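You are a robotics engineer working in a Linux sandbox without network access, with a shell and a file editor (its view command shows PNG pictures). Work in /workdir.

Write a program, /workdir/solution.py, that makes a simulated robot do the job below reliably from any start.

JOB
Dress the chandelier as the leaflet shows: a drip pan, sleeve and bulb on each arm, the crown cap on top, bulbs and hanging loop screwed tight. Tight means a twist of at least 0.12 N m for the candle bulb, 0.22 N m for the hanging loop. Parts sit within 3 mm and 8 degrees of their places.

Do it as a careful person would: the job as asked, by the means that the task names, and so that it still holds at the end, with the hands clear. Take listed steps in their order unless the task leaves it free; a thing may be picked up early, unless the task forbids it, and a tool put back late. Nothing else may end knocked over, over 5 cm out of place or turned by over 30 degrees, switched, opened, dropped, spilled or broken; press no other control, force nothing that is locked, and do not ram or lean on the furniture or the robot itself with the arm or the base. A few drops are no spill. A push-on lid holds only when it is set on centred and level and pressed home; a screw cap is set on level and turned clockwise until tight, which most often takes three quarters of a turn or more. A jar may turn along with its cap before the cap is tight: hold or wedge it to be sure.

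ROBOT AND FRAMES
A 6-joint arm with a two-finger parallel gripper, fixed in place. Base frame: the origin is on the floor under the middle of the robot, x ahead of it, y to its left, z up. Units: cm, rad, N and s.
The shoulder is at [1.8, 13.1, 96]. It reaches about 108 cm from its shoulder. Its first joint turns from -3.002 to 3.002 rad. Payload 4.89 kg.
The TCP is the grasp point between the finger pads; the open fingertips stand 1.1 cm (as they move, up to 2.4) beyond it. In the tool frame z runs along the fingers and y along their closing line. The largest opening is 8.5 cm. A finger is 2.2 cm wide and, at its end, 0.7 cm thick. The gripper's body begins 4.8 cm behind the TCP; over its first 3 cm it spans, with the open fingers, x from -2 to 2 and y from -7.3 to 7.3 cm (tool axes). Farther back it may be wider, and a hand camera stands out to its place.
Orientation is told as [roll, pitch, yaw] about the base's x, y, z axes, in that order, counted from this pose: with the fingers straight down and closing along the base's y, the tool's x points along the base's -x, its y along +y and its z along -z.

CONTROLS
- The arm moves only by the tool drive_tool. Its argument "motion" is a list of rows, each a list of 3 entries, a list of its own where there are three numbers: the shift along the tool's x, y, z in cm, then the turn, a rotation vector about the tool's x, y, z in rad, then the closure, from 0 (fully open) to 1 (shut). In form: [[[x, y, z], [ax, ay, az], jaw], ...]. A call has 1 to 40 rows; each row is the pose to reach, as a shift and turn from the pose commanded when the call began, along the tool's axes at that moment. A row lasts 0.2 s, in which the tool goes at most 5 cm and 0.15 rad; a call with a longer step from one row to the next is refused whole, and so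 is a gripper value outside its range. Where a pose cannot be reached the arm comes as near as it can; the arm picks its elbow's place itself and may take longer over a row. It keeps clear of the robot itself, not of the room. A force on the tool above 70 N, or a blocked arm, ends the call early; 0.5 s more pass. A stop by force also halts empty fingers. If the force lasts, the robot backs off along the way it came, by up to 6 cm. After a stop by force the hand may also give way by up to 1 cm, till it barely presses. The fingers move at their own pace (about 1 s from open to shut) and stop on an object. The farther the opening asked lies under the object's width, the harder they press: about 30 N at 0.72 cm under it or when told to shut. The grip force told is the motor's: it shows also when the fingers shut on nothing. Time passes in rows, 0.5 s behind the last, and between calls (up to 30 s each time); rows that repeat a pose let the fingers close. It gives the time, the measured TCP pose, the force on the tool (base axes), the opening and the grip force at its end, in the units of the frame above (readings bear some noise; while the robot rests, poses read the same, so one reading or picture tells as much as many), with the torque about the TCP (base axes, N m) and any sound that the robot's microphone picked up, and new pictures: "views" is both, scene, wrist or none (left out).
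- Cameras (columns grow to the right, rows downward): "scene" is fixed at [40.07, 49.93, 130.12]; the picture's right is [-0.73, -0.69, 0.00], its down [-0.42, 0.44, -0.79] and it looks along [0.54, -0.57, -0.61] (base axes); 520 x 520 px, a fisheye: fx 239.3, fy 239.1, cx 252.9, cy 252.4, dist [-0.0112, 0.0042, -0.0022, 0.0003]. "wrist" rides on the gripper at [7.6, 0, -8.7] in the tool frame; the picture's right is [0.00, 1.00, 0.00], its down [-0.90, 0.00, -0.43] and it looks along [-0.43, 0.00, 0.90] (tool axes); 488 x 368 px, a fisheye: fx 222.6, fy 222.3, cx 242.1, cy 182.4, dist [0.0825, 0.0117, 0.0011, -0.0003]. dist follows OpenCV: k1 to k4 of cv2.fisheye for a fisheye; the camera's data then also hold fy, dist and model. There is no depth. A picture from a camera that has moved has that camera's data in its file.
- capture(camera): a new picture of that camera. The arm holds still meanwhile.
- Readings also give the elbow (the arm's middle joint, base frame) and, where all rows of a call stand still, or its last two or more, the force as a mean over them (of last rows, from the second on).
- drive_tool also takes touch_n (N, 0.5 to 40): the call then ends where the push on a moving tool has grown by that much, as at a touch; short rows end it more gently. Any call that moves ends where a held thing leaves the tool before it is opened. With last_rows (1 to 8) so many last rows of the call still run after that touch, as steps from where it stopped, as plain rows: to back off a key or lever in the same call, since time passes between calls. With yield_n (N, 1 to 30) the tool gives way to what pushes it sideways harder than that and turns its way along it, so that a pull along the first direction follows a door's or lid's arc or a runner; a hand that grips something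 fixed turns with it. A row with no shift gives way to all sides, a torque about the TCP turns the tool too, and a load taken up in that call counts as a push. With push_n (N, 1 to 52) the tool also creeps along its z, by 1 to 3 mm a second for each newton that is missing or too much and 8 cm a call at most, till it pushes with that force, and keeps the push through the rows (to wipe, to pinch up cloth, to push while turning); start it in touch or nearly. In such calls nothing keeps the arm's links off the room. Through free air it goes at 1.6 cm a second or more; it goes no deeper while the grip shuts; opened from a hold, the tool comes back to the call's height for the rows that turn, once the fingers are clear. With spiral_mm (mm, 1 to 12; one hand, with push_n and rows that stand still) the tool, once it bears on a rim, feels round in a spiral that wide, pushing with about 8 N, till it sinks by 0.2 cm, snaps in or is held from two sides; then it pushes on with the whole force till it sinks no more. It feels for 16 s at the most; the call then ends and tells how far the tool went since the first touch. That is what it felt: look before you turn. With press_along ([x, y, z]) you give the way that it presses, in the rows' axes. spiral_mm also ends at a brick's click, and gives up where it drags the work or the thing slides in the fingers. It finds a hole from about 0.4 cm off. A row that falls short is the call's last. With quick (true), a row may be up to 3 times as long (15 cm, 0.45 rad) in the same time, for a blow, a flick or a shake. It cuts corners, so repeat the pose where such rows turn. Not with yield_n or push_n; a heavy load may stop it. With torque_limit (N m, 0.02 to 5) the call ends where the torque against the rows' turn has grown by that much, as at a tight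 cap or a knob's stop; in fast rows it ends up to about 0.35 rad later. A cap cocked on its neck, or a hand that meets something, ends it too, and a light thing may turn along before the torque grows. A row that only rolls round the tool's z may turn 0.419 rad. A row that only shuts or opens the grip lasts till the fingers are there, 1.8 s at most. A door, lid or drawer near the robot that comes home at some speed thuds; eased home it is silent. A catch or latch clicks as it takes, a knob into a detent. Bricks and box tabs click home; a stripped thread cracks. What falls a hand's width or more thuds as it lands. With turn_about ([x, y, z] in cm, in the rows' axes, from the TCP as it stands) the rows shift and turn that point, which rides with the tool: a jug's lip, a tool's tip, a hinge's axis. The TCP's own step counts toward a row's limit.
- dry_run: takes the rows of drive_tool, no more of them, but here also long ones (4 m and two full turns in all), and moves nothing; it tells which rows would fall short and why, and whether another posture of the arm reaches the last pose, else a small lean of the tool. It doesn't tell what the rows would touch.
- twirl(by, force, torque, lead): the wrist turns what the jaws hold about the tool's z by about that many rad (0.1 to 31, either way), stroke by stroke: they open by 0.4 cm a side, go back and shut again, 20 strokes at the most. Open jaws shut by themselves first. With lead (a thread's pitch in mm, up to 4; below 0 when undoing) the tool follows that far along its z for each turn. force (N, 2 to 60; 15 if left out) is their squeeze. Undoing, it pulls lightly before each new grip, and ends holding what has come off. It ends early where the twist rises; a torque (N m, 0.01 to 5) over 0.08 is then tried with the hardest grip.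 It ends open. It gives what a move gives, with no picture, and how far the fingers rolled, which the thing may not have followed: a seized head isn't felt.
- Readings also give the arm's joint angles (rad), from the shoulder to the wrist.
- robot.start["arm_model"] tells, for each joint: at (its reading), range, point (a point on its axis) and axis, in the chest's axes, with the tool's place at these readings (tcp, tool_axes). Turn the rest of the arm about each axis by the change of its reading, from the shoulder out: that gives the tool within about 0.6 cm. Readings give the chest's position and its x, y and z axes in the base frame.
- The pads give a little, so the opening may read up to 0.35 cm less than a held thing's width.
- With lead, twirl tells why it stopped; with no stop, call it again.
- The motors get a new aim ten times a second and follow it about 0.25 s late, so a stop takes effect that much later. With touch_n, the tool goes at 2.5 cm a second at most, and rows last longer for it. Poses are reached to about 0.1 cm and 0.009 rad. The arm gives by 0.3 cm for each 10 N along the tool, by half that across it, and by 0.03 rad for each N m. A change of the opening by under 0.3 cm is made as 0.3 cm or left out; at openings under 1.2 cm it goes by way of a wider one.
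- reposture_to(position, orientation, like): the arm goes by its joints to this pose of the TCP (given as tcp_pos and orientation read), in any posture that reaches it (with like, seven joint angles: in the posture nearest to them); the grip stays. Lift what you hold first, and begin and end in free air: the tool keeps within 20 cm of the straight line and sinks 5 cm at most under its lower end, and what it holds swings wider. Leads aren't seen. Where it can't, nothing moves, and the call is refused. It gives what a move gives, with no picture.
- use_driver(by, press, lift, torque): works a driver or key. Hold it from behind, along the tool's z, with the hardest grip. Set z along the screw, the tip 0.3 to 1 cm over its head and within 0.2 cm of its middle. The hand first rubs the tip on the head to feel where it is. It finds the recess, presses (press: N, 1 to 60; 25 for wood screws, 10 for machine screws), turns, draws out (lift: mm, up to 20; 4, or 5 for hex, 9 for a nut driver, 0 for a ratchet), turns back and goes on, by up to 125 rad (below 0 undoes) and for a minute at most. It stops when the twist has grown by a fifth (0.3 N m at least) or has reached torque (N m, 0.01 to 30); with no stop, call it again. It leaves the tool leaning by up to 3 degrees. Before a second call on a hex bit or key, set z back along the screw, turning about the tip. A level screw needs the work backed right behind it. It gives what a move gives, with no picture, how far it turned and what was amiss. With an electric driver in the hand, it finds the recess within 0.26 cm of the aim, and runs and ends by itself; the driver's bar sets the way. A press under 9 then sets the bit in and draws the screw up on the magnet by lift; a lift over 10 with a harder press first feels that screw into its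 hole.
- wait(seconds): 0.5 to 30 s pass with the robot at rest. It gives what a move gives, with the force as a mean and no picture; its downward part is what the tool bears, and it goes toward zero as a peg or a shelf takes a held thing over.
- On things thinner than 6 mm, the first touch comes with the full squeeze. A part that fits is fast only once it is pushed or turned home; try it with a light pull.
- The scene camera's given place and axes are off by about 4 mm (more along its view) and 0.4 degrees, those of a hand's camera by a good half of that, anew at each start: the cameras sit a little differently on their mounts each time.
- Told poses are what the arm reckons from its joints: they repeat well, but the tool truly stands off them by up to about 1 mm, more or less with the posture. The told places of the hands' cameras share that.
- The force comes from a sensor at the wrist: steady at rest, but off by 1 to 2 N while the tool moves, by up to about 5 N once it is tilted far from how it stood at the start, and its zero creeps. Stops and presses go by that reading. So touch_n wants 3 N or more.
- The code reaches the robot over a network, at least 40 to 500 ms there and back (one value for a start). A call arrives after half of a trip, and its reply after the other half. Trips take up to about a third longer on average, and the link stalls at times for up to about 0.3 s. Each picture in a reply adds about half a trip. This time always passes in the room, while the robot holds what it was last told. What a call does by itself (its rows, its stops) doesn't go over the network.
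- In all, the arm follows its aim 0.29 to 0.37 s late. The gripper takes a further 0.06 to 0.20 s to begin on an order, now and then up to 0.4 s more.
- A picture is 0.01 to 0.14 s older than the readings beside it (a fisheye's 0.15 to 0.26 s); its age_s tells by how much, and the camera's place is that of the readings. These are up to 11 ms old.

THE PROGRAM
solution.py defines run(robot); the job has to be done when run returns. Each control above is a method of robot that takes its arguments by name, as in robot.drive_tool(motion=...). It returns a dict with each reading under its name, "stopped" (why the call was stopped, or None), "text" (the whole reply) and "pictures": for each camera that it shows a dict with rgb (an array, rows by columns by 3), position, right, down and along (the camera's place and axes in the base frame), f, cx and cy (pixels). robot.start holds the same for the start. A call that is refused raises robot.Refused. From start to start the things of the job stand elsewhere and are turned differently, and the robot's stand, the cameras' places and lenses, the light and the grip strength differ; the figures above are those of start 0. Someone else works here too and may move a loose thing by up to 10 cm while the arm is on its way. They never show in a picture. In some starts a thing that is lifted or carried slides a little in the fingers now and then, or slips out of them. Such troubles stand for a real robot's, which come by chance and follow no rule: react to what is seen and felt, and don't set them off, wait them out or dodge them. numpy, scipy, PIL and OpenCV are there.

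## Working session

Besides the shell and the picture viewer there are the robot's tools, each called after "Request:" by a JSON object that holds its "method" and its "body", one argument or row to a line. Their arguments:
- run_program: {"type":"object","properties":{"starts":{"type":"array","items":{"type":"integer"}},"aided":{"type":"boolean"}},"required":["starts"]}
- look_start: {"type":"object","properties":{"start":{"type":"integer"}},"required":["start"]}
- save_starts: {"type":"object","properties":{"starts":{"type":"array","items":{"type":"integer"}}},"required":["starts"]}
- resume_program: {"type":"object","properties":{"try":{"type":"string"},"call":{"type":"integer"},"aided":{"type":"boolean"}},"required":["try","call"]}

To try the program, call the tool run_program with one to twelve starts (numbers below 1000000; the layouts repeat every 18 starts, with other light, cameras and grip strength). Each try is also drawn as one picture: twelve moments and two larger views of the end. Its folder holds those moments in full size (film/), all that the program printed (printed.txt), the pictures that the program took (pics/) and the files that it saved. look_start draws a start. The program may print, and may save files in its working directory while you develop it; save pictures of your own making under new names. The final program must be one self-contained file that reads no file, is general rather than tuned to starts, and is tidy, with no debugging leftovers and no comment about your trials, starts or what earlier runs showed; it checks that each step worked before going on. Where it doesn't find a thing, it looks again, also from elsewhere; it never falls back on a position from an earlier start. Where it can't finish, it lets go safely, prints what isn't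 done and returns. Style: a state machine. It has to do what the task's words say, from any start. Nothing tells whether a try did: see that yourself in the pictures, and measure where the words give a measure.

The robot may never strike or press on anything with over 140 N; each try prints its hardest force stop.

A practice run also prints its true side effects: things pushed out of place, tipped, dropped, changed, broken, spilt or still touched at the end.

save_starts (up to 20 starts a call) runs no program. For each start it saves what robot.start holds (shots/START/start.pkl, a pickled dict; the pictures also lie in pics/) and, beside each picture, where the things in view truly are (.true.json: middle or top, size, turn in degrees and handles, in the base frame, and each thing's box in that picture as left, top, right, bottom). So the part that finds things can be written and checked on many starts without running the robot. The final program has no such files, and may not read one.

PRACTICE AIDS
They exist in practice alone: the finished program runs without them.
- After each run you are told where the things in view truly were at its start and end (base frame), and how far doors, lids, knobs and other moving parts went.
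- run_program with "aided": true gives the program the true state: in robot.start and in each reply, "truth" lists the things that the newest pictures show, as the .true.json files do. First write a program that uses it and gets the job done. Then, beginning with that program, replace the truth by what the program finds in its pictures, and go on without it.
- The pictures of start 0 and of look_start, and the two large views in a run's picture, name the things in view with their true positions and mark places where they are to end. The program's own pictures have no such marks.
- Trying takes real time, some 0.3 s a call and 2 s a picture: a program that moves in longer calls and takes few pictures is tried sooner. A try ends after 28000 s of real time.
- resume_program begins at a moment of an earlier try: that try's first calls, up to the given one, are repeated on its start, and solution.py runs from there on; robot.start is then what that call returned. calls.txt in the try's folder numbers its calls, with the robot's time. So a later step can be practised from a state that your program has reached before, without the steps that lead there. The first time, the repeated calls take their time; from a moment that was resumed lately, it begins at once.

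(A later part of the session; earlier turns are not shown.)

```bash
cd /workdir/dev; cat src/40_view.py src/50_world.py
```

```text
# ---------------------------------------------------------------- seeing

# Colours as (brightness, its spread, blueness, its spread), in log ratios to the table's blue.
COLOURS = {'table': (-.1, .4, 0., .085), 'dark': (-.95, .27, -.28, .12), 'bronze': (-.1, .28, -.53, .055),
           'pale': (.12, .25, -.39, .055), 'white': (.62, .17, -.32, .09), 'wood': (.15, .3, -.76, .08),
           'brass': (0., .4, -1.25, .25)}
# How a colour's outline shows, going outward: as weights of lighter, darker, bluer and less blue.
CONTRAST = {'dark': (1, 0, 0, 0), 'white': (0, .6, 1, 0), 'brass': (0, 0, .7, 0), 'wood': (0, 0, 1.2, 0),
            'pale': (.3, .35, 1.6, 1.2), 'bronze': (.3, .3, 1.6, .6)}
ANY_CONTRAST = (1.6, 1.6, 1.6, 1.6)         # for a part in the air, which may be in shade or before anything
ON_TABLE = (1., 1., .005, 1e-4, 1e-4, 1.)

# Match is the share of the visible outline that lies on an edge; seen counts the views by the share that they show.
Fit = namedtuple('Fit', 'pose match seen')


class Edges(namedtuple('Edges', 'points normals offset good seen')):
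    """Outline points, their normals in pixels per cm, the offsets and strengths of their edges, and the share in sight."""

    def slope(self, centre, frame):
        """How many pixels each point moves outward for shifts along, and turns about, the axes of frame."""
        return np.hstack([self.normals @ frame, np.cross(self.points - centre, self.normals) @ frame])


class View:
    """One picture with its camera. Pixels that the hand covers are never used."""

    def __init__(self, picture, blue=None, tool=None, opening=OPEN):
        self.told = Pose(np.array(picture['position'], float), axes(picture['along'], np.array(picture['right'], float)))
        self.camera, self.tool = self.told, tool
        self.focal, self.centre = np.array([picture['f'], picture['fy']]), np.array([picture['cx'], picture['cy']])
        self.lens = np.append(np.array(picture['dist'])[::-1], 1.)
        rgb = picture['rgb'].astype(np.float32) + 4
        smooth = cv2.GaussianBlur(rgb, (0, 0), .9)
        self.blue = self.table_colour(smooth, blue)
        self.rgb = cv2.GaussianBlur(rgb, (0, 0), .6) / self.blue
        ratio = np.log(smooth / self.blue)
        self.light, self.tint = ratio.mean(2), ratio[..., 2] - ratio[..., 0]
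        self.free = np.zeros(self.light.shape, np.uint8)
        cv2.circle(self.free, tuple(int(c) for c in self.centre), int(self.focal[0] * 1.13), 1, -1)
        self.free[:2] = self.free[-2:] = self.free[:, :2] = self.free[:, -2:] = 0
        if tool is not None:
            for low, high in hand_boxes(opening)[:-2]:
                edges = np.linspace(corners(low, high), corners(low, high)[:, None], 6).reshape(-1, 3)
                cv2.fillConvexPoly(self.free, cv2.convexHull(self.pixels(tool.apply(edges)).astype(np.int32)), 0)
            self.free = cv2.erode(self.free, np.ones((5, 5), np.uint8))

    @staticmethod
    def table_colour(rgb, known):
        red, green, blue = np.moveaxis(rgb[::2, ::2], 2, 0)
        tint = np.log(blue / red)
        bluish = (green > 45) & (green > 1.06 * red) & (tint > .11)
        if known is not None:
            bluish &= abs(tint - math.log(known[2] / known[0])) < .08
        if known is not None and bluish.mean() < .1 or not bluish.any():
            return known if known is not None else np.float32([100, 118, 132])
        return np.median(rgb[::2, ::2][bluish], 0)

    def share(self, colour):
        """How likely each pixel is to show this colour; 'other' stands for all but the table's."""
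        odds = {name: np.exp(-((self.light - a) / b) ** 2 / 2 - ((self.tint - c) / d) ** 2 / 2) for name, (a, b, c, d) in COLOURS.items()}
        total = sum(odds.values()) + .002
        odds.update(other=total - odds['table'], pale=odds['pale'] + .7 * odds['white'])
        return odds[colour] / total

    def pixels(self, points):
        local = (points - self.camera.p) @ self.camera.R
        off = np.hypot(local[..., 0], local[..., 1]) + 1e-9
        angle = np.minimum(np.arctan2(off, local[..., 2]), 1.7)
        return local[..., :2] * (angle * np.polyval(self.lens, angle * angle) / off)[..., None] * self.focal + self.centre

    @staticmethod
    def sample(image, pixels):
        return cv2.remap(image, pixels.astype(np.float32), None, cv2.INTER_LINEAR)

    def clear_of(self, spheres):
        """The mask of usable pixels that show none of these spheres."""
        mask = self.free.copy()
        sizes = 1.1 * spheres[:, 3] * self.focal[0] / np.linalg.norm(spheres[:, :3] - self.camera.p, axis=1) + 1
        for centre, size in zip(np.rint(self.pixels(spheres[:, :3])).astype(int).tolist(), np.rint(sizes).astype(int).tolist()):
            cv2.circle(mask, centre, size, 0, -1)
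        return mask

    def outline(self, shape, pose):
        """Points on a shape's outline, about two pixels apart, with their outward normals and their pieces' numbers."""
        eye, found = self.camera.p, []
        for piece in (pose.apply(cloud) for _, cloud in shape.pieces):
            local = (piece - eye) @ axes(piece.mean(0) - eye, np.array([1., .1, .01]))
            start = piece[cv2.convexHull((local[:, :2] / local[:, 2:]).astype(np.float32), returnPoints=False)[:, 0]]
            run = np.roll(start, -1, 0) - start
            normal = np.cross(unit(start + run - eye), unit(start - eye))
            reach = np.append(0, np.cumsum(np.linalg.norm(normal, axis=1)))
            place = np.interp(np.arange(0, reach[-1], max(2 / self.focal[0], reach[-1] / 160)), reach, np.arange(len(reach)))
            side = place.astype(int)
            found.append((start[side] + run[side] * (place - side)[:, None], unit(normal)[side], unit(normal)))
        points, normals = (np.vstack([f[i] for f in found]) for i in (0, 1))
        owner = np.repeat(np.arange(len(found)), [len(f[0]) for f in found])
        keep = np.ones(len(points), bool)
        for i, (_, _, sides) in enumerate(found):
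            keep &= (owner == i) | ((unit(points - eye) @ sides.T).max(1) > 1.5 / self.focal[0])
        return points[keep], normals[keep], owner[keep]

    def edges(self, shape, pose, mask, span, contrast=None):
        """The nearest good edge across a shape's outline, at each point of it that the mask leaves in sight."""
        points, normals, owner = self.outline(shape, pose)
        seen = self.sample(mask, self.pixels(points)[None])[0] > 0
        points, normals, owner = points[seen], normals[seen], owner[seen]
        if not seen.any():
            return Edges(points, normals, np.zeros(0), np.zeros(0), 0.)
        pixel = np.linalg.norm(points - self.camera.p, axis=1, keepdims=True) / self.focal[0]
        steps = np.arange(-math.ceil(2 * span) - 2., math.ceil(2 * span) + 3.)
        profile = self.sample(self.rgb, self.pixels(points[:, None] + steps[:, None] * (normals * pixel)[:, None]))
        rise = (profile[:, 2:] - profile[:, :-2]) / (profile.mean((1, 2), keepdims=True) + .2)
        light, tint = rise.mean(2), rise[..., 2] - rise[..., 0]
        expected = np.array([contrast or CONTRAST[colour] for colour, _ in shape.pieces])[owner]
        strength = (np.maximum([light, -light, tint, -tint], 0) * expected.T[:, :, None]).sum(0)
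        before, here, after = strength[:, :-2], strength[:, 1:-1], strength[:, 2:]
        offset = steps[2:-2] + np.clip((after - before) / (2 * np.maximum(2 * here - before - after, 1e-6)), -.5, .5)
        good = np.where((here >= before) & (here >= after), np.clip(here / .2 - .15, 0, 1), 0)
        best = np.arange(len(points)), (good * np.exp(-(offset / span) ** 2 / 2)).argmax(1)
        return Edges(points, normals / pixel, offset[best], good[best], seen.mean())


def settle(found, slopes, span, spread, change):
    """One robust least-squares step of some parameters toward the edges found, and how well the edges then match."""
    slope, prior = np.vstack(slopes), np.diag(np.array(spread, float) ** -2)
    offset, good = np.concatenate([e.offset for e in found]), np.concatenate([e.good for e in found])
    step = np.zeros(len(change))
    for _ in range(3):
        weighted = slope.T * (good / (1 + ((offset - slope @ step) * 1.6 / span) ** 2) ** 2 / span ** 2)
        step = np.linalg.solve(weighted @ slope + prior, weighted @ offset - prior @ change)
    return change + step, (good * np.exp(-(offset - slope @ step) ** 2 / 2)).sum() / (len(good) + 4)


def fit(shape, pose, views, masks=None, spread=ON_TABLE, frame=np.eye(3), spans=(4, 3, 2, 1.5, 1, 1), contrast=None):
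    """Moves a shape until its outline lies on the edges in the views.

    Spread is how far the pose may be off, as three shifts and three turns along the axes of frame."""
    middle, first, change = shape.spheres[:, :3].mean(0), pose, np.zeros(6)
    for span in spans:
        found = [view.edges(shape, pose, mask, span, contrast) for view, mask in zip(views, masks or [v.free for v in views])]
        change, match = settle(found, [e.slope(pose.apply(middle), frame) for e in found], span, spread, change)
        pose = first.turned(turn(frame @ change[3:]), first.apply(middle)).moved(frame @ change[:3])
    return Fit(pose, match, sum(e.seen for e in found))


def calibrate(pose, views):
    """Fits the chandelier and the camera's true seat on the hand together. Gives the fit and that seat."""
    first, change = pose, np.zeros(12)
    for span in (4, 3, 3, 2, 2, 1.5, 1, 1, 1):
        found = [view.edges(CHANDELIER, pose, view.free, span) for view in views]
        slopes = [np.hstack([e.slope(pose.p, np.eye(3)), -e.slope(*view.camera)]) for e, view in zip(found, views)]
        change, match = settle(found, slopes, span, (1, 1, 1e-4, 1e-6, 1e-6, .1, .1, .1, .2, .0015, .0015, .0015), change)
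        pose, seat = Pose(first.p + change[:3], turn(change[3:6]) @ first.R), Pose(change[6:9], turn(change[9:]))
        for view in views:
            view.camera = view.told * seat
    return Fit(pose, match, sum(e.seen for e in found)), seat


def fit_in_hand(shape, pose, view, margin):
    """Fits a held part. It counts as slid or swung between the pads if it then matches better by this margin."""
    tool = view.tool

    def loosely(start, spans):
        return fit(shape, start, [view], None, (.25, .1, .25, .02, .06, .02), tool.R, spans, ANY_CONTRAST)

    def merit(found):
        return (found.match - .35) * found.seen - np.dot(found.pose.gap(pose), (.03, .1))
    snug = fit(shape, pose, [view], None, (.12, .1, .15, .02, .025, .02), tool.R, (8, 6, 4, 3, 2, 1.5, 1, 1), ANY_CONTRAST)
    starts = [pose.turned(turn(tool.R[:, 1] * swing), tool.p).moved(tool.R @ (x, 0, z))
              for x, z, swing in itertools.product((-.9, -.45, 0, .45, .9), (-.7, 0, .7, 1.4), (-.3, -.15, 0, .15, .3))]
    rough = sorted((loosely(start, (8, 5, 3, 2)) for start in starts), key=merit)[-8:]
    slid = max((loosely(found.pose, (2, 1.5, 1, 1)) for found in rough), key=merit)
    return slid if merit(slid) > merit(snug) + margin else snug._replace(pose=pose.blend(snug.pose, .6))


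class Plan:
    """What the views show at a given height, laid out on a level grid and averaged."""

    def __init__(self, views, masks, low, high, cell):
        self.views, self.masks, self.low, self.cell = views, masks, np.array(low[:2]), cell
        self.grid = np.stack(np.meshgrid(*(np.arange(a, b, cell) for a, b in zip(low[:2], high[:2])), [0.]), -1)[:, :, 0]

    def layer(self, z, colour):
        """The mean share of a colour in each cell at height z; nearer views count more, and unseen cells get little."""
        points, share, total = self.grid + UP * z, .015, .1
        for view, mask in zip(self.views, self.masks):
            pixels = view.pixels(points)
            weight = View.sample(mask, pixels) * np.minimum(45 ** 2 / ((points - view.camera.p) ** 2).sum(2), 2)
            share, total = share + View.sample(view.share(colour), pixels) * weight, total + weight
        return np.float32(share / total)

    def search(self, shape, rest, z, yaws, floor, count, inside=None, colour=None):
        """The best places for a resting shape, as poses, judged by its footprint at height z above the table."""
        spheres = placed(rest, shape.spheres)
        spheres = spheres[abs(spheres[:, 2] - z) < spheres[:, 3] + 1]
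        n = int((np.linalg.norm(spheres[:, :2], axis=1) + spheres[:, 3]).max() / self.cell + 1.2 / self.cell)
        cells = np.stack(np.meshgrid(*[np.arange(-n, n + 1) * self.cell] * 2), -1)
        gap = (np.linalg.norm(cells[:, :, None] - spheres[:, :2], axis=3) - spheres[:, 3]).min(2).astype(np.float32)
        share = self.layer(TABLE + z, colour or shape.pieces[0][0])
        scores = []
        for yaw in yaws:
            turned = cv2.warpAffine(gap, cv2.getRotationMatrix2D((n, n), -math.degrees(yaw), 1), gap.shape, borderValue=9)
            body, border = (k.astype(np.float32) / k.sum() for k in (turned < -.05, abs(turned - .7) < .35))
            scores.append(cv2.filter2D(share, -1, body - .8 * border))
        score, which = np.max(scores, 0), np.argmax(scores, 0)
        peaks = (score > floor) & (score >= cv2.dilate(score, np.ones((int(2.4 / self.cell) | 1,) * 2, np.uint8)))
        if inside is not None:
            peaks[peaks] = inside(self.grid[peaks])
        order = np.argsort(-score[peaks])[:count]
        return [Pose(p + UP * TABLE, turn(UP * yaws[i])) * rest for p, i in zip(self.grid[peaks][order], which[peaks][order])]
# ---------------------------------------------------------------- what is where

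class Thing:
    def __init__(self, shape, pose):
        self.shape, self.pose = shape, pose
        self.slack = shape in THREADS       # it still has to be screwed tight
        self.studied = False                # it has been measured from several sides

    @property
    def spheres(self):
        return placed(self.pose, self.shape.spheres)

    @property
    def middle(self):
        return self.spheres[:, :3].mean(0)

    @property
    def lowest(self):
        return (self.spheres[:, 2] - self.spheres[:, 3]).min()

    @property
    def upturned(self):
        return self.shape in TOPPLES and self.pose.R[2, 2] < 0

    @property
    def leaning(self):
        """It rests in none of its usual ways."""
        tilts = np.arccos(np.clip([pose.R[2, 2] for pose in [self.pose, UPRIGHT] + self.shape.rests], -1, 1))
        return abs(tilts[1:] - tilts[0]).min() > .13


def reversed_pose(shape, pose):
    """The pose of a lying part that is turned end for end."""
    return pose.turned(turn(UP * np.pi), pose.apply(UP * (shape.spheres[:, 2].max() + .4) / 2 + UP * .3 * (shape is BULB)))


def touching(a, b):
    """How far two sets of spheres stay apart; below zero where they overlap."""
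    return (np.linalg.norm(a[:, None, :3] - b[:, :3], axis=2) - a[:, None, 3] - b[:, 3]).min()


def largest_patch(cells, grain):
    """The largest connected patch among the marked cells, without what is thinner than grain; all cells if there is none."""
    count, labels, stats, _ = cv2.connectedComponentsWithStats(cv2.morphologyEx(np.uint8(cells), cv2.MORPH_OPEN, np.ones((grain, grain))))
    return labels == (1 + stats[1:, 4].argmax() if count > 1 else 0)


class World:
    """The table, the chandelier, the furnishings and the parts, as last seen."""
    SEARCHES = [(BULB, 0, 1.75, 15, .35), (PAN, 0, 1.1, 1, .25), (CAP, 0, 1., 1, .25),
                (SLEEVE, 0, 5., 1, .2), (SLEEVE, 1, 1.3, 12, .3), (LOOP, 0, 1., 24, .3)]

    def __init__(self):
        self.chandelier = self.table = self.half = None
        self.furnishings, self.loose, self.fitted = [], [], []
        self.failed = []        # tool poses in which taking or putting on a part went wrong
        self.chance = np.random.default_rng(0)

    def failures(self, thing):
        return sum(np.linalg.norm(pose.p - thing.middle) < 6 for pose in self.failed)

    def things(self, *without):
        return [t for t in [self.chandelier] + self.furnishings + self.fitted + self.loose if t and t not in without]

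    def spheres(self, *without):
        return np.vstack([t.spheres for t in self.things(*without)] + [np.zeros((0, 4))])

    def posts(self, shape):
        """The points on the table under the posts that still lack a part of this shape."""
        spots = [SOCKET_RADIUS * heading(i * np.pi / 2) for i in range(4)] if ORDER.count(shape) > 1 else [np.zeros(3)]
        return [p for p in self.chandelier.pose.apply(np.array(spots))
                if not any(t.shape is shape and np.linalg.norm((t.pose.p - p)[:2]) < 3 for t in self.fitted)]

    def masks(self, views, things):
        """For each view the pixels that these things leave clear; the chandelier's flat foot hides nothing."""
        spheres = np.vstack([t.spheres[t.spheres[:, 2] > TABLE + .6] if t is self.chandelier else t.spheres for t in things])
        return [view.clear_of(spheres) for view in views]

    def sight(self, view, target, *without):
        """The pixels of a view in which nothing stands before the target, given as spheres."""
        spheres = self.spheres(*without)
        nearer = np.linalg.norm(spheres[:, :3] - view.camera.p, axis=1) < np.linalg.norm(target[:, :3] - view.camera.p, axis=1).mean()
        spheres = spheres[nearer & (spheres[:, 2] > target[:, 2].min())]
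        apart = (np.linalg.norm(spheres[:, None, :3] - target[:, :3], axis=2) - target[:, 3]).min(1) > .5
        return view.clear_of(spheres[apart])

    def on_table(self, points, margin=0.):
        return (abs((points - self.table.p) @ self.table.R)[..., :2] + margin < self.half).all(-1)

    def ground(self, point):
        """The height of the highest thing that may bear a part at this place."""
        x, y, _ = abs(self.chandelier.pose.inverse().apply(point))
        tops = [t.shape.pieces[0][1][:, 2].max() for t in self.furnishings
                if t.shape is not LEAFLET and (abs(t.pose.inverse().apply(point))[:2] < (15, 4)).all()]
        return TABLE + max(tops + [.75 * (x + y < 9.9)])

    def find_chandelier(self, views):
        plan = Plan(views, [v.free for v in views], (-60, -110), (120, 110), .5)
        fits = [fit(CHANDELIER, pose, views) for pose in plan.search(SOCKETS, UPRIGHT, 13, np.radians(np.arange(0, 90, 2)), .3, 4)]
        fits = [f for f in fits if f.match > .4 and f.seen > 1]
        if fits:
            self.chandelier = Thing(CHANDELIER, max(fits, key=lambda f: f.match).pose)
        return bool(fits)

    def find_furnishings(self, views):
        """The table's edges, the two wooden racks and the leaflet."""
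        centre, self.furnishings = self.chandelier.pose.p, []
        masks = self.masks(views, [self.chandelier] + self.fitted)
        plan = Plan(views, masks, centre - 85, centre + 85, .5)
        middle, size, angle = cv2.minAreaRect(np.float32(plan.grid[largest_patch(plan.layer(TABLE, 'table') > .4, 5)][:, :2]))
        back = heading(math.radians(angle + 90 * (size[0] > size[1])))
        self.table = Pose(np.array([*middle, TABLE]), axes(UP, np.cross(back, UP) * np.sign(back[:2] @ middle)))
        self.half = np.array([max(size), min(size)]) / 2
        for pose in plan.search(BLOCK, UPRIGHT, 2, np.radians(np.arange(0, 180, 5)), .42, 4, self.on_table):
            found, shape = max(((fit(s, pose, views, masks, spans=(6, 4, 3, 2, 1, 1)), s) for s in (BLOCK, BOARD)), key=lambda f: f[0].match)
            if found.match > .5 and all(t.shape is not shape for t in self.furnishings):
                self.furnishings.append(Thing(shape, found.pose))
        masks = self.masks(views, [self.chandelier] + self.fitted + self.furnishings)
        plan = Plan(views, masks, centre - 85, centre + 85, .5)
        yaws = bearing(self.table.R[:, 0]) + np.radians(np.arange(-60, 61, 3))
        fits = [fit(LEAFLET, pose, views, masks, (3, 3, .005, 1e-4, 1e-4, 1), spans=(12, 8, 6, 4, 3, 2, 1, 1))
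                for pose in plan.search(LEAFLET, UPRIGHT, 0, yaws, .4, 3, lambda p: self.on_table(p, 12), 'other')]
        self.furnishings += [Thing(LEAFLET, f.pose) for f in sorted(fits, key=lambda f: -f.match)[:1]]

    @staticmethod
    def measure(shape, pose, views, masks, spans=(4, 3, 2, 1.5, 1, 1)):
        """Fits a resting part, either way up; one that rests on something else may be at any height."""
        thing, contrast = Thing(shape, pose), ANY_CONTRAST if pose.p[2] > TABLE + 7 else None
        rise, lean = (.2, .06) if thing.leaning else (.1, .01) if thing.lowest > TABLE + .3 else (.005, 1e-4)
        spread = (1, 1, rise, lean, lean, 1 if abs(pose.R[2, 2]) < .9 else 1e-4)
        fits = [fit(shape, pose, views, masks, spread, spans=spans, contrast=contrast)]
        if shape in TOPPLES and not thing.leaning:
            fits.append(fit(shape, pose * shape.rests[1], views, masks, spread, spans=(8, 6) + spans, contrast=contrast))
        fits = [f._replace(match=f.match - .1 * Thing(shape, f.pose).upturned) for f in fits]
        return max(fits, key=lambda f: f.match - .3 * abs(Thing(shape, f.pose).lowest - thing.lowest))

    @staticmethod
    def measure_leaning(shape, pose, views, masks):
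        """Fits a part that may have come to rest on something, at any slant."""
        def loosely(start, spans):
            found = fit(shape, start, views, masks, (1, 1, 1, .4, .4, .4), spans=spans)
            return found._replace(match=found.match - .1 - (Thing(shape, found.pose).lowest < TABLE - .35))
        middle, sides = Thing(shape, pose).middle, [pose] + [pose * shape.rests[-1]] * (shape in TOPPLES)
        starts = [side.turned(turn(slant * heading(i * np.pi / 2)), middle).moved(UP * rise)
                  for side in sides for slant, rise, i in [(0, .7, 0), (0, 2.6, 0)] + [(.45, 1., i) for i in range(4)]]
        rough = sorted((loosely(start, (8, 5, 4, 3, 2)) for start in starts), key=lambda f: f.match)[-3:]
        return max((loosely(found.pose, (2, 1.5, 1, 1)) for found in rough), key=lambda f: f.match)

    def measure_nearby(self, thing, view):
        """Fits a resting part in a close picture; if it has rolled or been nudged, its surroundings are searched."""
        shape, masks = thing.shape, [self.sight(view, thing.spheres, thing)]
        found = self.measure(shape, thing.pose, [view], masks)
        if found.match > .65:
            return found
        others, yaws = self.spheres(thing), (-.35, 0, .35) if abs(thing.pose.R[2, 2]) < .9 else (0,)
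        starts = [thing.pose.turned(turn(UP * yaw), thing.middle).moved((x, y, 0))
                  for x, y, yaw in itertools.product(np.arange(-2, 3), np.arange(-2, 3), yaws)]
        fits = [self.measure(shape, start, [view], masks, spans=(8, 6, 4, 3, 2, 1.5, 1, 1)) for start in starts]
        fits = [f for f in fits if f.match > max(.6, found.match + .15) and f.seen > .5]
        return max([found] + [f for f in fits if touching(placed(f.pose, shape.spheres), others) > -.8], key=lambda f: f.match)

    def measure_on_post(self, thing, views, highest=0.):
        """Fits a part that is on its post, where it may sit higher than thought, up to this height."""
        shape, fits = thing.shape, []
        for rise in np.arange(0, max(highest - thing.pose.p[2], .1), .5):
            pose = thing.pose.moved(UP * rise)
            masks = [self.sight(view, placed(pose, shape.spheres), thing) for view in views]
            found = [fit(shape, pose, views, masks, (.08, .08, .2, .02, .02, .2 if shape is LOOP else 1e-4), contrast=contrast)
                     for contrast in (None, ANY_CONTRAST)]
            fits += [(f.match - .08 * (rise > 0) - (f.seen < .3), f) for f in found]
        return max(fits, key=lambda f: f[0])[1]

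    def find_parts(self, views, leaning):
        """Looks for all parts that are not yet on the chandelier, also for leaning ones if so told; tells whether it found them.

        A part that stays missing keeps its last place, to be kept clear of and looked at from close by."""
        tall = [self.chandelier] + self.fitted + [t for t in self.furnishings if t.shape is LEAFLET]
        masks = self.masks(views, tall)
        reach = self.table.apply(corners((*-self.half, 0), (*self.half, 0)))
        plan, candidates = Plan(views, masks, reach.min(0) - 3, reach.max(0) + 3, .3), []
        before, self.loose, wanted = self.loose, [], list(ORDER)
        for thing in self.fitted:
            wanted.remove(thing.shape)
        for shape, rest, z, turns, floor in (s for s in self.SEARCHES if s[0] in wanted):
            yaws = np.arange(turns) * (2 if shape is LOOP else 1) * np.pi / turns
            for pose in plan.search(shape, shape.rests[rest], z, yaws, floor, 24 if z > 3 else 12, lambda p: self.on_table(p, -1)):
                starts = [pose] + [reversed_pose(shape, pose)] * (shape is BULB)
                for start, lift in itertools.product(starts, {0., self.ground(Thing(shape, pose).middle) - TABLE}):
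                    candidates.append((shape, self.measure(shape, start.moved(UP * lift), views, masks)))
        candidates += [(t.shape, self.measure(t.shape, t.pose, views, masks)) for t in before]

        def vacant(shape, found):
            return shape in wanted and touching(placed(found.pose, shape.spheres), self.spheres()) > -.8
        for threshold in (.72, .55):
            if threshold < .7:
                masks = self.masks(views, tall + self.loose)
                candidates = [(s, self.measure(s, f.pose, views, masks)) for s, f in candidates if s in wanted and f.match > .15]
                doubtful = sorted((c for c in candidates if leaning and vacant(*c)), key=lambda c: -c[1].match)[:12]
                candidates += [(s, self.measure_leaning(s, f.pose, views, masks)) for s, f in doubtful]
            for shape, found in sorted(candidates, key=lambda c: -c[1].match):
                if found.match > threshold and found.seen > .8 and vacant(shape, found):
                    self.loose.append(Thing(shape, found.pose))
                    wanted.remove(shape)
        self.loose += [t for t in before if t.shape in wanted
                       and not any(np.linalg.norm(t.middle - new.middle) < 2 for new in self.loose)]
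        return not wanted
```

```bash
cd /workdir/dev; cat src/55_plan.py src/60_arm.py
```

```text
# ---------------------------------------------------------------- planning

class Space:
    """How far the arm, the hand and its load (spheres in the tool frame) stay clear of everything; and ways through it."""
    TIGHT, FREE, ROOMY = .2, 1.4, 2.

    def __init__(self, kinematics, world, *without):
        self.kinematics, self.world = kinematics, world
        self.spheres = world.spheres(*without)
        self.tree, self.radii = cKDTree(self.spheres[:, :3]), np.append(self.spheres[:, 3], 0)
        self.floor = TABLE if world.table else TABLE + 28

    def to_walls(self, points):
        """The distance to the wall behind the table and to what stands beside it."""
        if not self.world.table:
            return np.full(points.shape[:-1], np.inf)
        x, y, z = np.moveaxis((points - self.world.table.p) @ self.world.table.R, -1, 0)
        return np.minimum(self.world.half[1] - y, np.maximum(self.world.half[0] - abs(x), z - 16))

    def to_things(self, points, reach):
        distance, index = self.tree.query(points, 3, distance_upper_bound=reach + 2 * self.ROOMY)
        return (distance - self.radii[index]).min(-1)

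    def clearance(self, poses, opening, load=None):
        """One figure for each pose; below zero where something touches or the arm cannot reach."""
        q, slack = self.kinematics.solve(poses)
        result, points = np.full(len(q), -9.), np.vstack([corners(*box) for box in hand_boxes(opening)])
        reached = np.flatnonzero(slack > 0)
        for batch in (reached[i:i + 200] for i in range(0, len(reached), 200)):
            (p, R), arm = self.kinematics.chain(q[batch])
            hand = points @ R.swapaxes(1, 2) + p[:, None]
            lowest = hand[..., 2].min(1)
            clear = [hand_gap(Pose(p, R), opening, self.spheres), self.to_walls(hand).min(1),
                     hand[:, points[:, 2] < -3, 2].min(1) - self.floor - .5,
                     (np.minimum.reduce([self.to_things(arm, 7.), self.to_walls(arm), arm[..., 2] - self.floor])
                      - Kinematics.RADII).min(1)]
            clear.append(2 * (np.linalg.norm(hand[:, -40:, None] - arm[:, None, Kinematics.NEAR_HAND], axis=3).min((1, 2)) - 5))
            if load is not None:
                held = load[:, :3] @ R.swapaxes(1, 2) + p[:, None]
                gap = (self.to_things(held, 1.8) - load[:, 3]).min(1)
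                clear.append(np.interp(gap, (-.12, 0, self.FREE, 3), (-1, .45, self.FREE, 3)))
                lowest = np.minimum(lowest, (held[..., 2] - load[:, 3]).min(1) + .4)
            # The fingertips and the load may come close to the table, but do not count as free there.
            clear.append(np.interp(lowest - self.floor, (0, .12, 4, 6), (-1, .8, self.FREE, self.ROOMY)))
            result[batch] = np.minimum.reduce(clear)
        return result.reshape(poses.p.shape[:-1])

    def way_out(self, pose, opening, load=None):
        """Poses that lead in straight legs from a tight place into the open, without coming closer to anything; or None."""
        back, steps = -pose.R[:, 2], np.append(np.arange(0, 6, .5), np.arange(6, 24))
        if load is not None:
            # A part may brush what it already rests against.
            load = np.column_stack([load[:, :3], np.minimum(load[:, 3], self.to_things(pose.apply(load[:, :3]), 1.8) - .04)])
        need, lift = min(self.TIGHT, self.clearance(pose, opening, load) - .04), UP * (0. if load is None else .6)
        poses = pose.moved(lift + steps[:, None] * unit(np.array([back, back + UP, UP] if load is None else [UP, back + UP, back]))[:, None])
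        clear = self.clearance(poses, opening, load)
        worst = np.minimum.accumulate(clear, 1)
        cost = (.04 * steps + .05 * np.arange(3)[:, None] - 2 * np.minimum(worst, .8) - clear
                - np.minimum(clear, 1).cumsum(1) / (1 + np.arange(len(steps))))
        cost[(worst < max(need, min(worst[0, 0] - .1, .45))) | (clear < self.FREE) | (steps < 5)] = np.inf
        if np.isfinite(cost).any():
            return [pose.moved(lift), poses.at(np.unravel_index(cost.argmin(), cost.shape))]
        return self.wriggle(pose, opening, load, min(need - .05, 0))

    def wriggle(self, pose, opening, load, need):
        """Climbs toward more room by small random steps, keeping the best paths, and straightens the first to get out."""
        chance, paths, worst = self.world.chance, [[pose]], np.array([self.ROOMY])
        for count in range(90):
            parent = chance.integers(len(paths), size=250)
            ends, size = Pose.stack([path[-1] for path in paths]).at(parent), min(.3 + .02 * count, 1.)
            lever = ends.R[:, :, 2] * chance.choice([0, 0, 12, 24], (250, 1))
            swings = turn(chance.normal(size=(250, 3)) * .02 * size * (count > 3 or load is None))
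            shifts = unit(chance.normal((0, 0, .3), 1, (250, 3))) * min(size, .8) * chance.choice([.3, 1], (250, 1))
            poses = Pose(ends.p - lever + shifts, swings) * Pose(lever, ends.R)
            clear, away = self.clearance(poses, opening, load), np.linalg.norm(poses.p - pose.p, axis=1)
            score = clear + np.minimum(worst[parent], clear) + .1 * away + .03 * poses.p[:, 2] + chance.normal(0, .05, 250)
            best = [i for i in np.argsort(-score)[:25] if clear[i] >= need]
            if not best:
                return None
            paths, worst = [paths[parent[i]] + [poses.at(i)] for i in best], np.minimum(worst[parent], clear)[best]
            if clear[best[0]] >= self.FREE + .2 and away[best[0]] >= 5:
                return self.straightened(paths[0], opening, load)[1:]
        return None

    def straightened(self, path, opening, load):
        clear, kept = self.clearance(Pose.stack(path), opening, load), [0]
        while kept[-1] < len(path) - 1:
            i = kept[-1]
            kept.append(next((k for k in range(len(path) - 1, i + 1, -2) if (
                self.clearance(Pose.stack([path[i].blend(path[k], (n - i) / (k - i)) for n in range(i, k)]), opening, load)
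                >= np.minimum(clear[i:k], .9) - .05).all()), i + 1))
        return [path[i] for i in kept]

    def leg(self, a, b):
        """Poses along the straight line between two sets of joint angles."""
        n = 2 + int(abs(b - a) @ (90, 90, 60, 30, 30, 12) / 1.5)
        return self.kinematics.chain(np.linspace(a, b, n))[0]

    def route(self, start, goal, opening, load=None):
        """Legs in joint space from one pose to another that keep well clear, as arrays of poses; or None.

        Where the straight way is barred, trees of detours grow upward from both ends until a leg joins them."""
        ends, chance = Pose.stack([start, goal]), self.world.chance
        trees, at_ends = [[[q]] for q in self.kinematics.solve(ends)[0]], self.clearance(ends, opening, load)

        def free(poses):
            away = np.linalg.norm(poses.p - ends.p[:, None], axis=2)
            need = np.minimum((at_ends[:, None] - .15 + .08 * away).min(0), margin)
            over_table = load is None or self.world.on_table(poses.p, -4) | (away.min(0) < 12)
            return (self.clearance(poses, opening, load) >= need) & over_table

        def passable(one, other):
            poses = self.leg(one, other)
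            return free(poses.at(np.s_[::6])).all() and free(poses).all()

        def highest(tree):
            heights = self.kinematics.chain(np.array([path[-1] for path in tree]))[0].p[:, 2]
            return [tree[i] for i in np.argsort(chance.normal(0, 4, len(tree)) - np.minimum(heights, TABLE + 36))[:9]]

        def branches(tree, end, first):
            if first:
                inward = unit((self.kinematics.origin - end.p) * (1, 1, 0))
                shifts = np.array([UP * up + inward * pull for up in (7, 14, 22, 32) for pull in (0, 8, 20)])
                paths = [tree[0] + [q] for q in self.kinematics.solve(end.moved(shifts))[0]]
            else:
                paths = [path + [path[-1] + chance.normal((0, -.08, 0, 0, 0, 0), (.08, .08, .12, .2, .2, .4)) * size]
                         for size in chance.choice([.2, .5, 1, 2], 20) for path in highest(tree)]
            reached = free(self.kinematics.chain(np.array([path[-1] for path in paths]))[0])
            return list(itertools.islice((path for path in itertools.compress(paths, reached) if passable(*path[-2:])), 8))

        for count, margin in enumerate(np.linspace(self.FREE, .8, 24) if at_ends[1] >= 0 else ()):
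            pairs = sorted(itertools.product(*map(highest, trees)),
                           key=lambda pair: (abs(np.diff(pair[0] + pair[1][::-1], axis=0)) @ (3, 3, 2, 1, 1, .3)).sum())
            way, legs = next((out + back[::-1] for out, back in pairs if passable(out[-1], back[-1])), None), []
            while way:
                skip = next((k for k in range(len(way) - 1, 1, -1) if count > 1 and passable(way[0], way[k])), 1)
                legs, way = legs + [self.leg(way[0], way[skip])], way[skip:]
                if len(way) == 1:
                    return legs
            for tree, end in zip(trees, (start, goal)):
                tree += branches(tree, end, count == 0)
        return None


# A pick has the tool's pose and opening, and the ways out from there with the hand empty and laden.
# A delivery has the tool's poses for looking, for hovering and for letting go.
Pick = namedtuple('Pick', 'cost thing part grip pitch pose opening empty laden', defaults=(None, None))
Delivery = namedtuple('Delivery', 'cost spot look hover release')


class Planner:
    """Chooses how parts are taken, where they go, and how the hand turns them."""
    AWKWARD = 4.5       # a part that costs more than this to fit is first set aside

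    def __init__(self, kinematics, world):
        self.kinematics, self.world = kinematics, world

    def space(self, *without):
        return Space(self.kinematics, self.world, *without)

    def strain(self, poses, clearance):
        """The cost of a tight place, of an awkward posture, and of repeating a failure."""
        slack, rise = self.kinematics.solve(poses)[1].reshape(clearance.shape), poses.R[..., 2, 2]
        cost = np.interp(clearance, (-.1, Space.TIGHT, .8), (7.8, 2.4, 0)) + 4 * np.maximum(.2 - slack, 0) + .6 * (1 + rise) ** 2
        for failed in self.world.failed:
            cost += 2 * ((np.linalg.norm(poses.p - failed.p, axis=-1) < 3) & ((poses.R * failed.R).sum((-1, -2)) > 2.75))
        return np.where((clearance >= -.1) & (rise < .1), cost, np.inf)

    @staticmethod
    def grip_poses(thing, part, grip, ways):
        """Tool poses and their costs for rows of azimuth, pitch, roll, offset across the pads and depth in the fingers."""
        azimuth, pitch, roll, offset, depth = ways.T
        frame = part * grip.frame
        R = frame.R @ hand_axes(*np.radians([azimuth, pitch, roll]))
        x, y, z = R[:, 2].T
        across = np.clip(offset - .5 * x, -.75, .75)
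        below = abs(x) * PAD + x * across + abs(y) * (grip.width / 2 + 1.3) - y * grip.aside
        bite = np.minimum((frame.p[2] - TABLE - .17 - below) / np.maximum(-z, .01), depth)
        poses = Pose(frame.p, R) * Pose(np.column_stack([-across, 0 * x + grip.aside, bite - fingertip(grip.width)]), np.eye(3))
        cost = 2 * abs(pitch - grip.best) / grip.most + 4 * abs(y) + abs(roll) / max(.7 * grip.skew, 1) + 1.5 * abs(offset) + 1.2 - bite
        sound = ((bite > .25) & (z < -.3) & (abs(y) < (.15 if thing.shape is LOOP else .55)) & (depth < 1.21)
                 & (abs(pitch) >= grip.least) & (abs(pitch) <= grip.most) & (abs(roll) <= grip.skew))
        sound &= hand_gap(poses, grip.width + .3, thing.spheres) > -.05
        return poses.at(sound), cost[sound] + (not grip.firm), ways[sound]

    def picks(self, thing, grips, rounds):
        """Ways to close the fingers on a part without touching anything else, the best first.

        A grid of grips is refined in some rounds by scattering new ones round those with most room."""
        space, chance, found = self.space(thing), self.world.chance, []
        parts = [thing.pose] + [reversed_pose(SLEEVE, thing.pose)] * bool(thing.shape is SLEEVE and thing.pose.R[2, 2] < .7)
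        grid = np.array(list(itertools.product(range(0, 360, 10), range(-150, 151, 10), [0], [0], [1.2])), float)

        def room(poses, width, gap):
            own = hand_gap(poses, width + gap, thing.spheres) + .15
            return np.minimum(space.clearance(poses, width + gap), np.where(own > .25, own + .25, own))

        for part, grip in itertools.product(parts, grips):
            poses, cost, ways = self.grip_poses(thing, part, grip, grid)
            for spread in np.geomspace(1, .06, rounds if len(ways) else 0):
                ways = ways[np.argsort(.4 / rounds * cost - np.minimum(room(poses, grip.width, .7), .8))]
                best = ways[np.sort(np.unique(ways[:, :2] // (15, 45), axis=0, return_index=True)[1])[:int(3 + 57 * spread)]]
                scatter = chance.normal(size=(900 // len(best), *best.shape)) * (10, 10, .6 * grip.skew, .5, .5) * spread
                poses, cost, ways = self.grip_poses(thing, part, grip, np.vstack([best, *(best + scatter)]))
            for gap in (1.8, 1.1, .7)[:3 if len(ways) else 0]:
                total = cost + self.strain(poses, room(poses, grip.width, gap)) + .3 / gap
                found += [Pick(total[i], thing, part, grip, ways[i, 1], poses.at(i), grip.width + gap)
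                          for i in np.flatnonzero(np.isfinite(total))]
        return sorted(found, key=lambda pick: pick.cost)

    def with_ways(self, pick, goal):
        """The pick with its ways out, and dearer where the part brushes along something; None if it cannot get to the goal."""
        space, load = self.space(pick.thing), placed(pick.pose.inverse(), pick.thing.spheres)
        empty = self.space().way_out(pick.pose, pick.opening)
        laden = empty and space.way_out(pick.pose, pick.grip.width, load)
        if not laden or not space.route(laden[-1], goal, pick.grip.width, load):
            return None
        path = np.array([pose.apply(load[:, :3]) for pose in along([pick.pose] + laden, .3, .03)])
        brushes = ((space.to_things(path, 1.8) - load[:, 3]).min(1) < .1).sum()
        return pick._replace(cost=pick.cost + brushes * (.1 if pick.grip.firm else .3), empty=empty, laden=laden)

    def deliveries(self, thing, held, width):
        """Ways to put a part, held in this pose in the tool frame, on a post; the best first."""
        space, mount, found = self.space(thing), MOUNTS[thing.shape], []
        load = placed(held, thing.shape.spheres)
        turns = Pose(np.zeros((36, 3)), turn(np.outer(np.arange(36) * np.pi / 18, UP))) * held.inverse()
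        ahead = unit(np.cross(turns.R[:, :, 1], UP))
        heights = np.append(mount.rest + np.arange(3) * .5, np.linspace(mount.rest, mount.entry + .8, 4)[1:])
        for spot in self.world.posts(thing.shape):
            poses = turns.moved(spot + heights[:, None, None] * UP)
            clear = np.minimum(space.clearance(poses, width + 1.6), space.clearance(poses, width) + .6)
            release = np.array([self.strain(poses.at(i), clear[i:].min(0)) + .2 * i for i in range(3 if thing.shape is PAN else 1)])
            looks = poses.at(-1).moved(np.array([3.5, 1.5, 0])[:, None, None] * ahead + 1.8 * UP)
            look = self.strain(looks, space.clearance(looks, width, load) - .6) + np.array([0, .5, 1])[:, None]
            q = self.kinematics.solve(Pose.stack([poses.at(0), looks.at(0)]))[0].reshape(2, -1, 6)
            cost = np.where(abs(q[0] - q[1]).max(1) < 1.5, release.min(0) + look.min(0), np.inf)
            found += [Delivery(cost[i], spot, looks.at((look[:, i].argmin(), i)), poses.at((-1, i)), poses.at((release[:, i].argmin(), i)))
                      for i in np.flatnonzero(np.isfinite(cost))]
        return sorted(found, key=lambda delivery: delivery.cost)

    def set_downs(self, thing, held, width):
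        """Ways to lay a held part on a free place of the table, turned so that it is easy to take again.

        A part that lay upside down is stood on edge, so far over that it falls the right way up."""
        space, table, grip, found = self.space(thing), self.world.table, GRIPS[thing.shape][0], []
        tool = thing.pose * held.inverse()
        if thing.upturned:
            tilted = hand_axes(0, np.radians(sorted(range(-90, 91), key=abs)))
            enough = (tilted @ held.R)[:, 2, 2] > math.cos(TOPPLES[thing.shape])
            if not enough.any():
                return []
            tool = Pose(tool.p, tilted[enough.argmax()])
        part, body = Thing(thing.shape, tool * held), tool.apply(np.vstack([corners(*box) for box in hand_boxes(OPEN)[-5:]]))
        foot = np.append(part.middle[:2], min(part.lowest, body[:, 2].min() - 1.1) if thing.upturned else part.lowest)
        spots = table.apply(np.array(list(itertools.product(range(-48, 49, 3), range(-24, 25, 3), [0.]))))
        room = cKDTree(space.spheres[:, :2]).query(spots[:, :2])[0]
        reach = np.linalg.norm((spots - self.kinematics.origin)[:, :2], axis=1)
        bad = np.maximum(12 - room, 0) / 2 + np.maximum(abs(reach - 64) - 10, 0) / 8 + np.linalg.norm(spots - thing.middle, axis=1) / 60
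        pitch = math.radians(grip.best if part.pose.R[2, 2] > .7 else max(grip.best, 45))
        for i in np.argsort(bad)[:12]:
            parts = Pose.stack([part.pose.moved(spots[i] - foot).turned(turn(UP * a), spots[i]) for a in np.arange(18) * np.pi / 9])
            x, y, _ = ((.1 * heading(self.kinematics.outward(spots[i])) - UP) @ parts.R).T
            again = parts * Pose(grip.frame.p, hand_axes(np.arctan2(y, x), pitch)) * station(-1.4)
            poses = parts * held.inverse()
            down, above, later = (self.strain(p, space.clearance(p.moved(UP * .3), width + 1.6))
                                  for p in (poses, poses.moved(6 * UP), again))
            cost = bad[i] + down + above + np.minimum(later, 5)
            found += [Delivery(cost[k], spots[i], *(poses.at(k).moved(UP * z) for z in (6, 1, 0))) for k in np.flatnonzero(np.isfinite(cost))]
        return sorted(found, key=lambda delivery: delivery.cost)

    def fetch(self, thing, aside=False, grips=None):
        """The best pick from which a part can go straight onto the chandelier, or be set aside; else None."""
        if thing.shape in TOPPLES and thing.leaning and not aside:
            return None
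        best, limit = None, np.inf if aside else self.AWKWARD
        grips = grips or [grip for grip in GRIPS[thing.shape] if grip.firm or aside]
        for rounds, enough in ((0, 3), (8, 5), (24, 0))[:3 if aside else 2]:
            tried = []
            for pick in self.picks(thing, grips, rounds):
                if pick.cost >= limit - .2:
                    break
                alike = [(pose, pitch) for grip, pose, pitch in tried if grip is pick.grip]
                if len(alike) > 9 // len(grips) + 1 or any(
                        np.dot(pick.pose.gap(pose), (.3, 1)) < .15 or abs(pick.pitch - pitch) < 5 for pose, pitch in alike):
                    continue
                held = pick.pose.inverse() * pick.part
                ends = self.set_downs(thing, held, pick.grip.width) if aside else self.deliveries(thing, held, pick.grip.width)
                cost = pick.cost + (ends[0].cost * (not aside) if ends else np.inf)
                whole = cost < limit and self.with_ways(pick._replace(cost=cost), ends[0].look)
                tried.append((pick.grip, pick.pose, np.nan if aside or cost < limit and not whole else pick.pitch))
                if whole and whole.cost < limit:
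                    best, limit = whole, whole.cost
            if best and best.cost < enough:
                break
        return best

    def blockers(self, thing):
        """The loose parts that stand in the way of the best grip on this one."""
        world = copy.copy(self.world)
        world.loose = [thing]
        pick = Planner(self.kinematics, world).fetch(thing, aside=True)
        if not pick:
            return []
        poses = Pose.stack(along([pick.pose] + pick.empty, .5, .05))
        arm = self.kinematics.chain(self.kinematics.solve(poses)[0])[1]
        arm = np.column_stack([arm.reshape(-1, 3), np.tile(Kinematics.RADII, len(arm))])
        return [t for t in self.world.loose if t is not thing
                and min(hand_gap(poses, pick.opening, t.spheres).min(), touching(arm, t.spheres)) < .7]

    def shoves(self, thing):
        """Free ways over the table to where a part can be taken, the surest first, as paths for the end of a sleeve.

        The sleeve leads a pan by its dish, and pushes any other part from behind; a bulb goes best sideways."""
        world, space, start = copy.copy(self.world), self.space(thing), thing.middle * (1, 1, 0) + UP * TABLE
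        shifts = [distance * heading(angle) for distance in range(6, 25, 3) for angle in np.arange(24) * np.pi / 12]
        for shift in sorted(shifts, key=lambda v: np.linalg.norm(v) + abs(v @ thing.pose.R[:, 2])):
            way, steps, moved = unit(shift), np.arange(round(np.linalg.norm(shift)) + 2), Thing(thing.shape, thing.pose.moved(shift))
            swept = thing.spheres[:, :3] + steps[2:, None, None] * way
            if not world.on_table(moved.middle, 7) or (space.to_things(swept, 1.8) < thing.spheres[:, 3]).any():
                continue
            world.loose = [moved if t is thing else t for t in self.world.loose]
            if any(pick.cost < 4.5 for pick in Planner(self.kinematics, world).picks(moved, GRIPS[thing.shape], 0)):
                behind = np.insert(start + UP - np.arange(0, 9, .25)[:, None] * way, 3, 2.2, axis=1)
                back = next(i / 4 for i, end in enumerate(behind) if touching(end[None], thing.spheres) > 0)
                yield start + UP * .45 + (steps - back * (thing.shape is not PAN))[:, None] * way

    def pull(self, thing, points, sleeve, held):
        """Poses that bring the end of a held sleeve down at a part and lead it along these points; or None."""
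        space, chance, load = self.space(thing, sleeve), self.world.chance, placed(held, SLEEVE.spheres)
        parts = hand_axes(*chance.uniform((-np.pi, -1, -1), (np.pi, 1, 1), (6000, 3)).T) * (1, -1, -1)
        paths, worst, steepest = [[]] * len(parts), np.full(len(parts), Space.FREE), .72 if thing.shape is PAN else .85
        for count, point in enumerate([points[0]] * 9 + list(points)):
            slope = np.hypot(parts[:, 0, 2], parts[:, 1, 2])
            poses = Pose(point + 1.26 * slope[:, None] * UP, parts) * held.inverse()
            clear = np.where(slope < steepest, space.clearance(poses, HOOKS[0].width, load), -9)
            if clear.max() < min(count - 6, 0) * .6:
                return None
            worst = np.minimum(worst, clear) if count > 8 else worst
            best = np.argsort(-clear - 2 * worst + chance.normal(0, .03, len(clear)))[:60]
            paths = [paths[i] + [poses.at(i)] * (count > 8) for i in best] * 15
            parts = turn(chance.normal(0, .03 if count > 5 else .1, (len(paths), 3))) @ np.tile(parts[best], (15, 1, 1))
            parts[:60], worst = poses.R[best] @ held.R, np.tile(worst[best], 15)
        way = worst[0] > 0 and self.space(sleeve).way_out(paths[0][0], HOOKS[0].width, load)
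        return way[::-1] + paths[0] if way else None

    def tow(self, thing):
        """For a part that is out of reach: the pick of a sleeve to move it with, if there is one, and the path of its end."""
        sleeves, shoves = [t for t in self.world.loose if t.shape is SLEEVE and t is not thing], None
        for hook in HOOKS:
            pick = next(filter(None, (self.fetch(sleeve, True, [hook]) for sleeve in sleeves)), None)
            shoves = list(itertools.islice(self.shoves(thing), 8)) if pick and shoves is None else shoves
            for points in shoves if pick else ():
                if self.pull(thing, points, pick.thing, pick.pose.inverse() * pick.part):
                    return pick, points
        return None, None

    def arc(self, thing):
        """The best clockwise arc for turning a part on its post, as tool poses a notch apart, placed about zero; or None."""
        space, thread, arcs = self.space(thing), THREADS[thing.shape], []
        azimuths = self.kinematics.outward(thing.pose.p) + np.pi - np.arange(2 * NOTCHES) * 2 * np.pi / NOTCHES
        for tilt in np.radians(thread.tilts):
            R = hand_axes(azimuths, tilt)
            poses = Pose(thing.pose.p + UP * (thread.height + 1.25) - (fingertip(thread.width) - 1.25) * R[:, :, 2], R)
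            q, slack = self.kinematics.solve(poses)
            clear = space.clearance(poses.moved(np.array([.6, -.9])[:, None, None] * UP), thread.clearing).min(0)
            free = (clear > .5) & (slack > .03)
            breaks = np.flatnonzero(~free[1:] | ~free[:-1] | (abs(np.diff(q, axis=0)).max(1) > .2)) + 1
            run = max(np.split(np.arange(len(free)), breaks), key=len)
            if len(run) > NOTCHES * (.55 if thing.shape is LOOP else .08):
                arcs.append((.55 * NOTCHES / len(run) + 2 * tilt, poses.at(run).moved(-thing.pose.p)))
        return min(arcs, key=lambda arc: arc[0])[1] if arcs else None

    def outlook(self, thing):
        """A planner for the time when this part's turn has come and it is the last of its kind."""
        world = copy.copy(self.world)
        world.fitted = list(world.fitted)
        for shape in ORDER[len(world.fitted):ORDER.index(thing.shape) + ORDER.count(thing.shape) - 1]:
            spot = min(world.posts(shape), key=lambda p: np.linalg.norm(p - thing.middle))
            world.fitted.append(Thing(shape, UPRIGHT.moved(spot + UP * MOUNTS[shape].home)))
        world.loose = [t for t in world.loose if t is thing or ORDER.index(t.shape) > ORDER.index(thing.shape)]
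        return Planner(self.kinematics, world)
# ---------------------------------------------------------------- moving

class Mishap(Exception):
    """A step did not go as planned."""


class Arm:
    """Sends the tool along paths of base-frame poses and keeps the latest readings."""

    def __init__(self, robot):
        self.robot = robot
        self.closure = 0.
        self.read(robot.start)
        self.aim = self.pose

    def read(self, reply):
        self.pose = Pose(np.array(reply['tcp_pos'], float),
                         Rotation.from_euler('xyz', reply['orientation']).as_matrix() * (-1, 1, -1))
        self.opening, self.squeeze = reply['gripper_width'], reply['gripper_force']
        self.force, self.torque = np.array(reply['contact_force'], float), np.array(reply['torque'], float)
        self.stopped = reply['stopped']

    def send(self, poses, **limits):
        """One call with these rows. Rows count from the commanded pose, which has to be reckoned along."""
        back = self.aim.inverse()
        rows = [[(back * a).p.tolist(), turn_of((back * a).R).tolist(), self.closure] for a in poses]
        self.read(self.robot.drive_tool(motion=rows, **limits))
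        distance, angle = poses[-1].gap(self.pose)
        arrived = not self.stopped and distance < .8 + .01 * self.aim.gap(poses[-1])[0] and angle < .1
        if self.stopped and 'measured' not in self.stopped:
            self.aim = min([self.aim] + along([self.aim] + poses, .05, .005), key=lambda a: np.dot(a.gap(self.pose), (1, 10)))
        else:
            self.aim = poses[-1] if arrived else self.pose
        return arrived

    def anchor(self):
        """Counts the next move from where the tool truly is, which takes out the error of the moves before."""
        self.aim = self.pose

    def follow(self, poses, step=4.5, angle=.14, **limits):
        """Goes through the poses in straight legs; tells whether the tool got to the end."""
        rows = along([self.aim] + list(poses), step, angle)
        while rows:
            n = next((i for i, a in enumerate(rows) if i == 39 or self.aim.gap(a)[1] > 2.8), len(rows))
            now, rows = rows[:n], rows[n:]
            if not self.send(now if rows else now + now[-1:], **limits):
                return False
        return True

    def creep(self, poses, step=.4, touch=8):
        """The same, slowly, and only until the tool touches something."""
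        return self.follow(poses, step, step / 12, touch_n=touch)

    def feel(self):
        """Presses down lightly and feels round in a spiral; tells whether the load came to be held from the sides."""
        self.send([self.aim] * 3, push_n=6, spiral_mm=4, press_along=(-UP @ self.aim.R).tolist())
        self.anchor()
        return 'two sides' in (self.stopped or '')

    def twist(self, axis, readings=1):
        """The torque about the upright through this point, as the mean of some readings."""
        total = 0.
        for i in range(readings):
            if i:
                self.send([self.aim])
            total += self.torque[2] + np.cross(self.pose.p - axis, self.force)[2] / 100
        return total / readings

    def jaws(self, opening):
        self.closure = float(np.clip(1 - opening / OPEN, 0, 1))
        self.send([self.aim] * 3)
```

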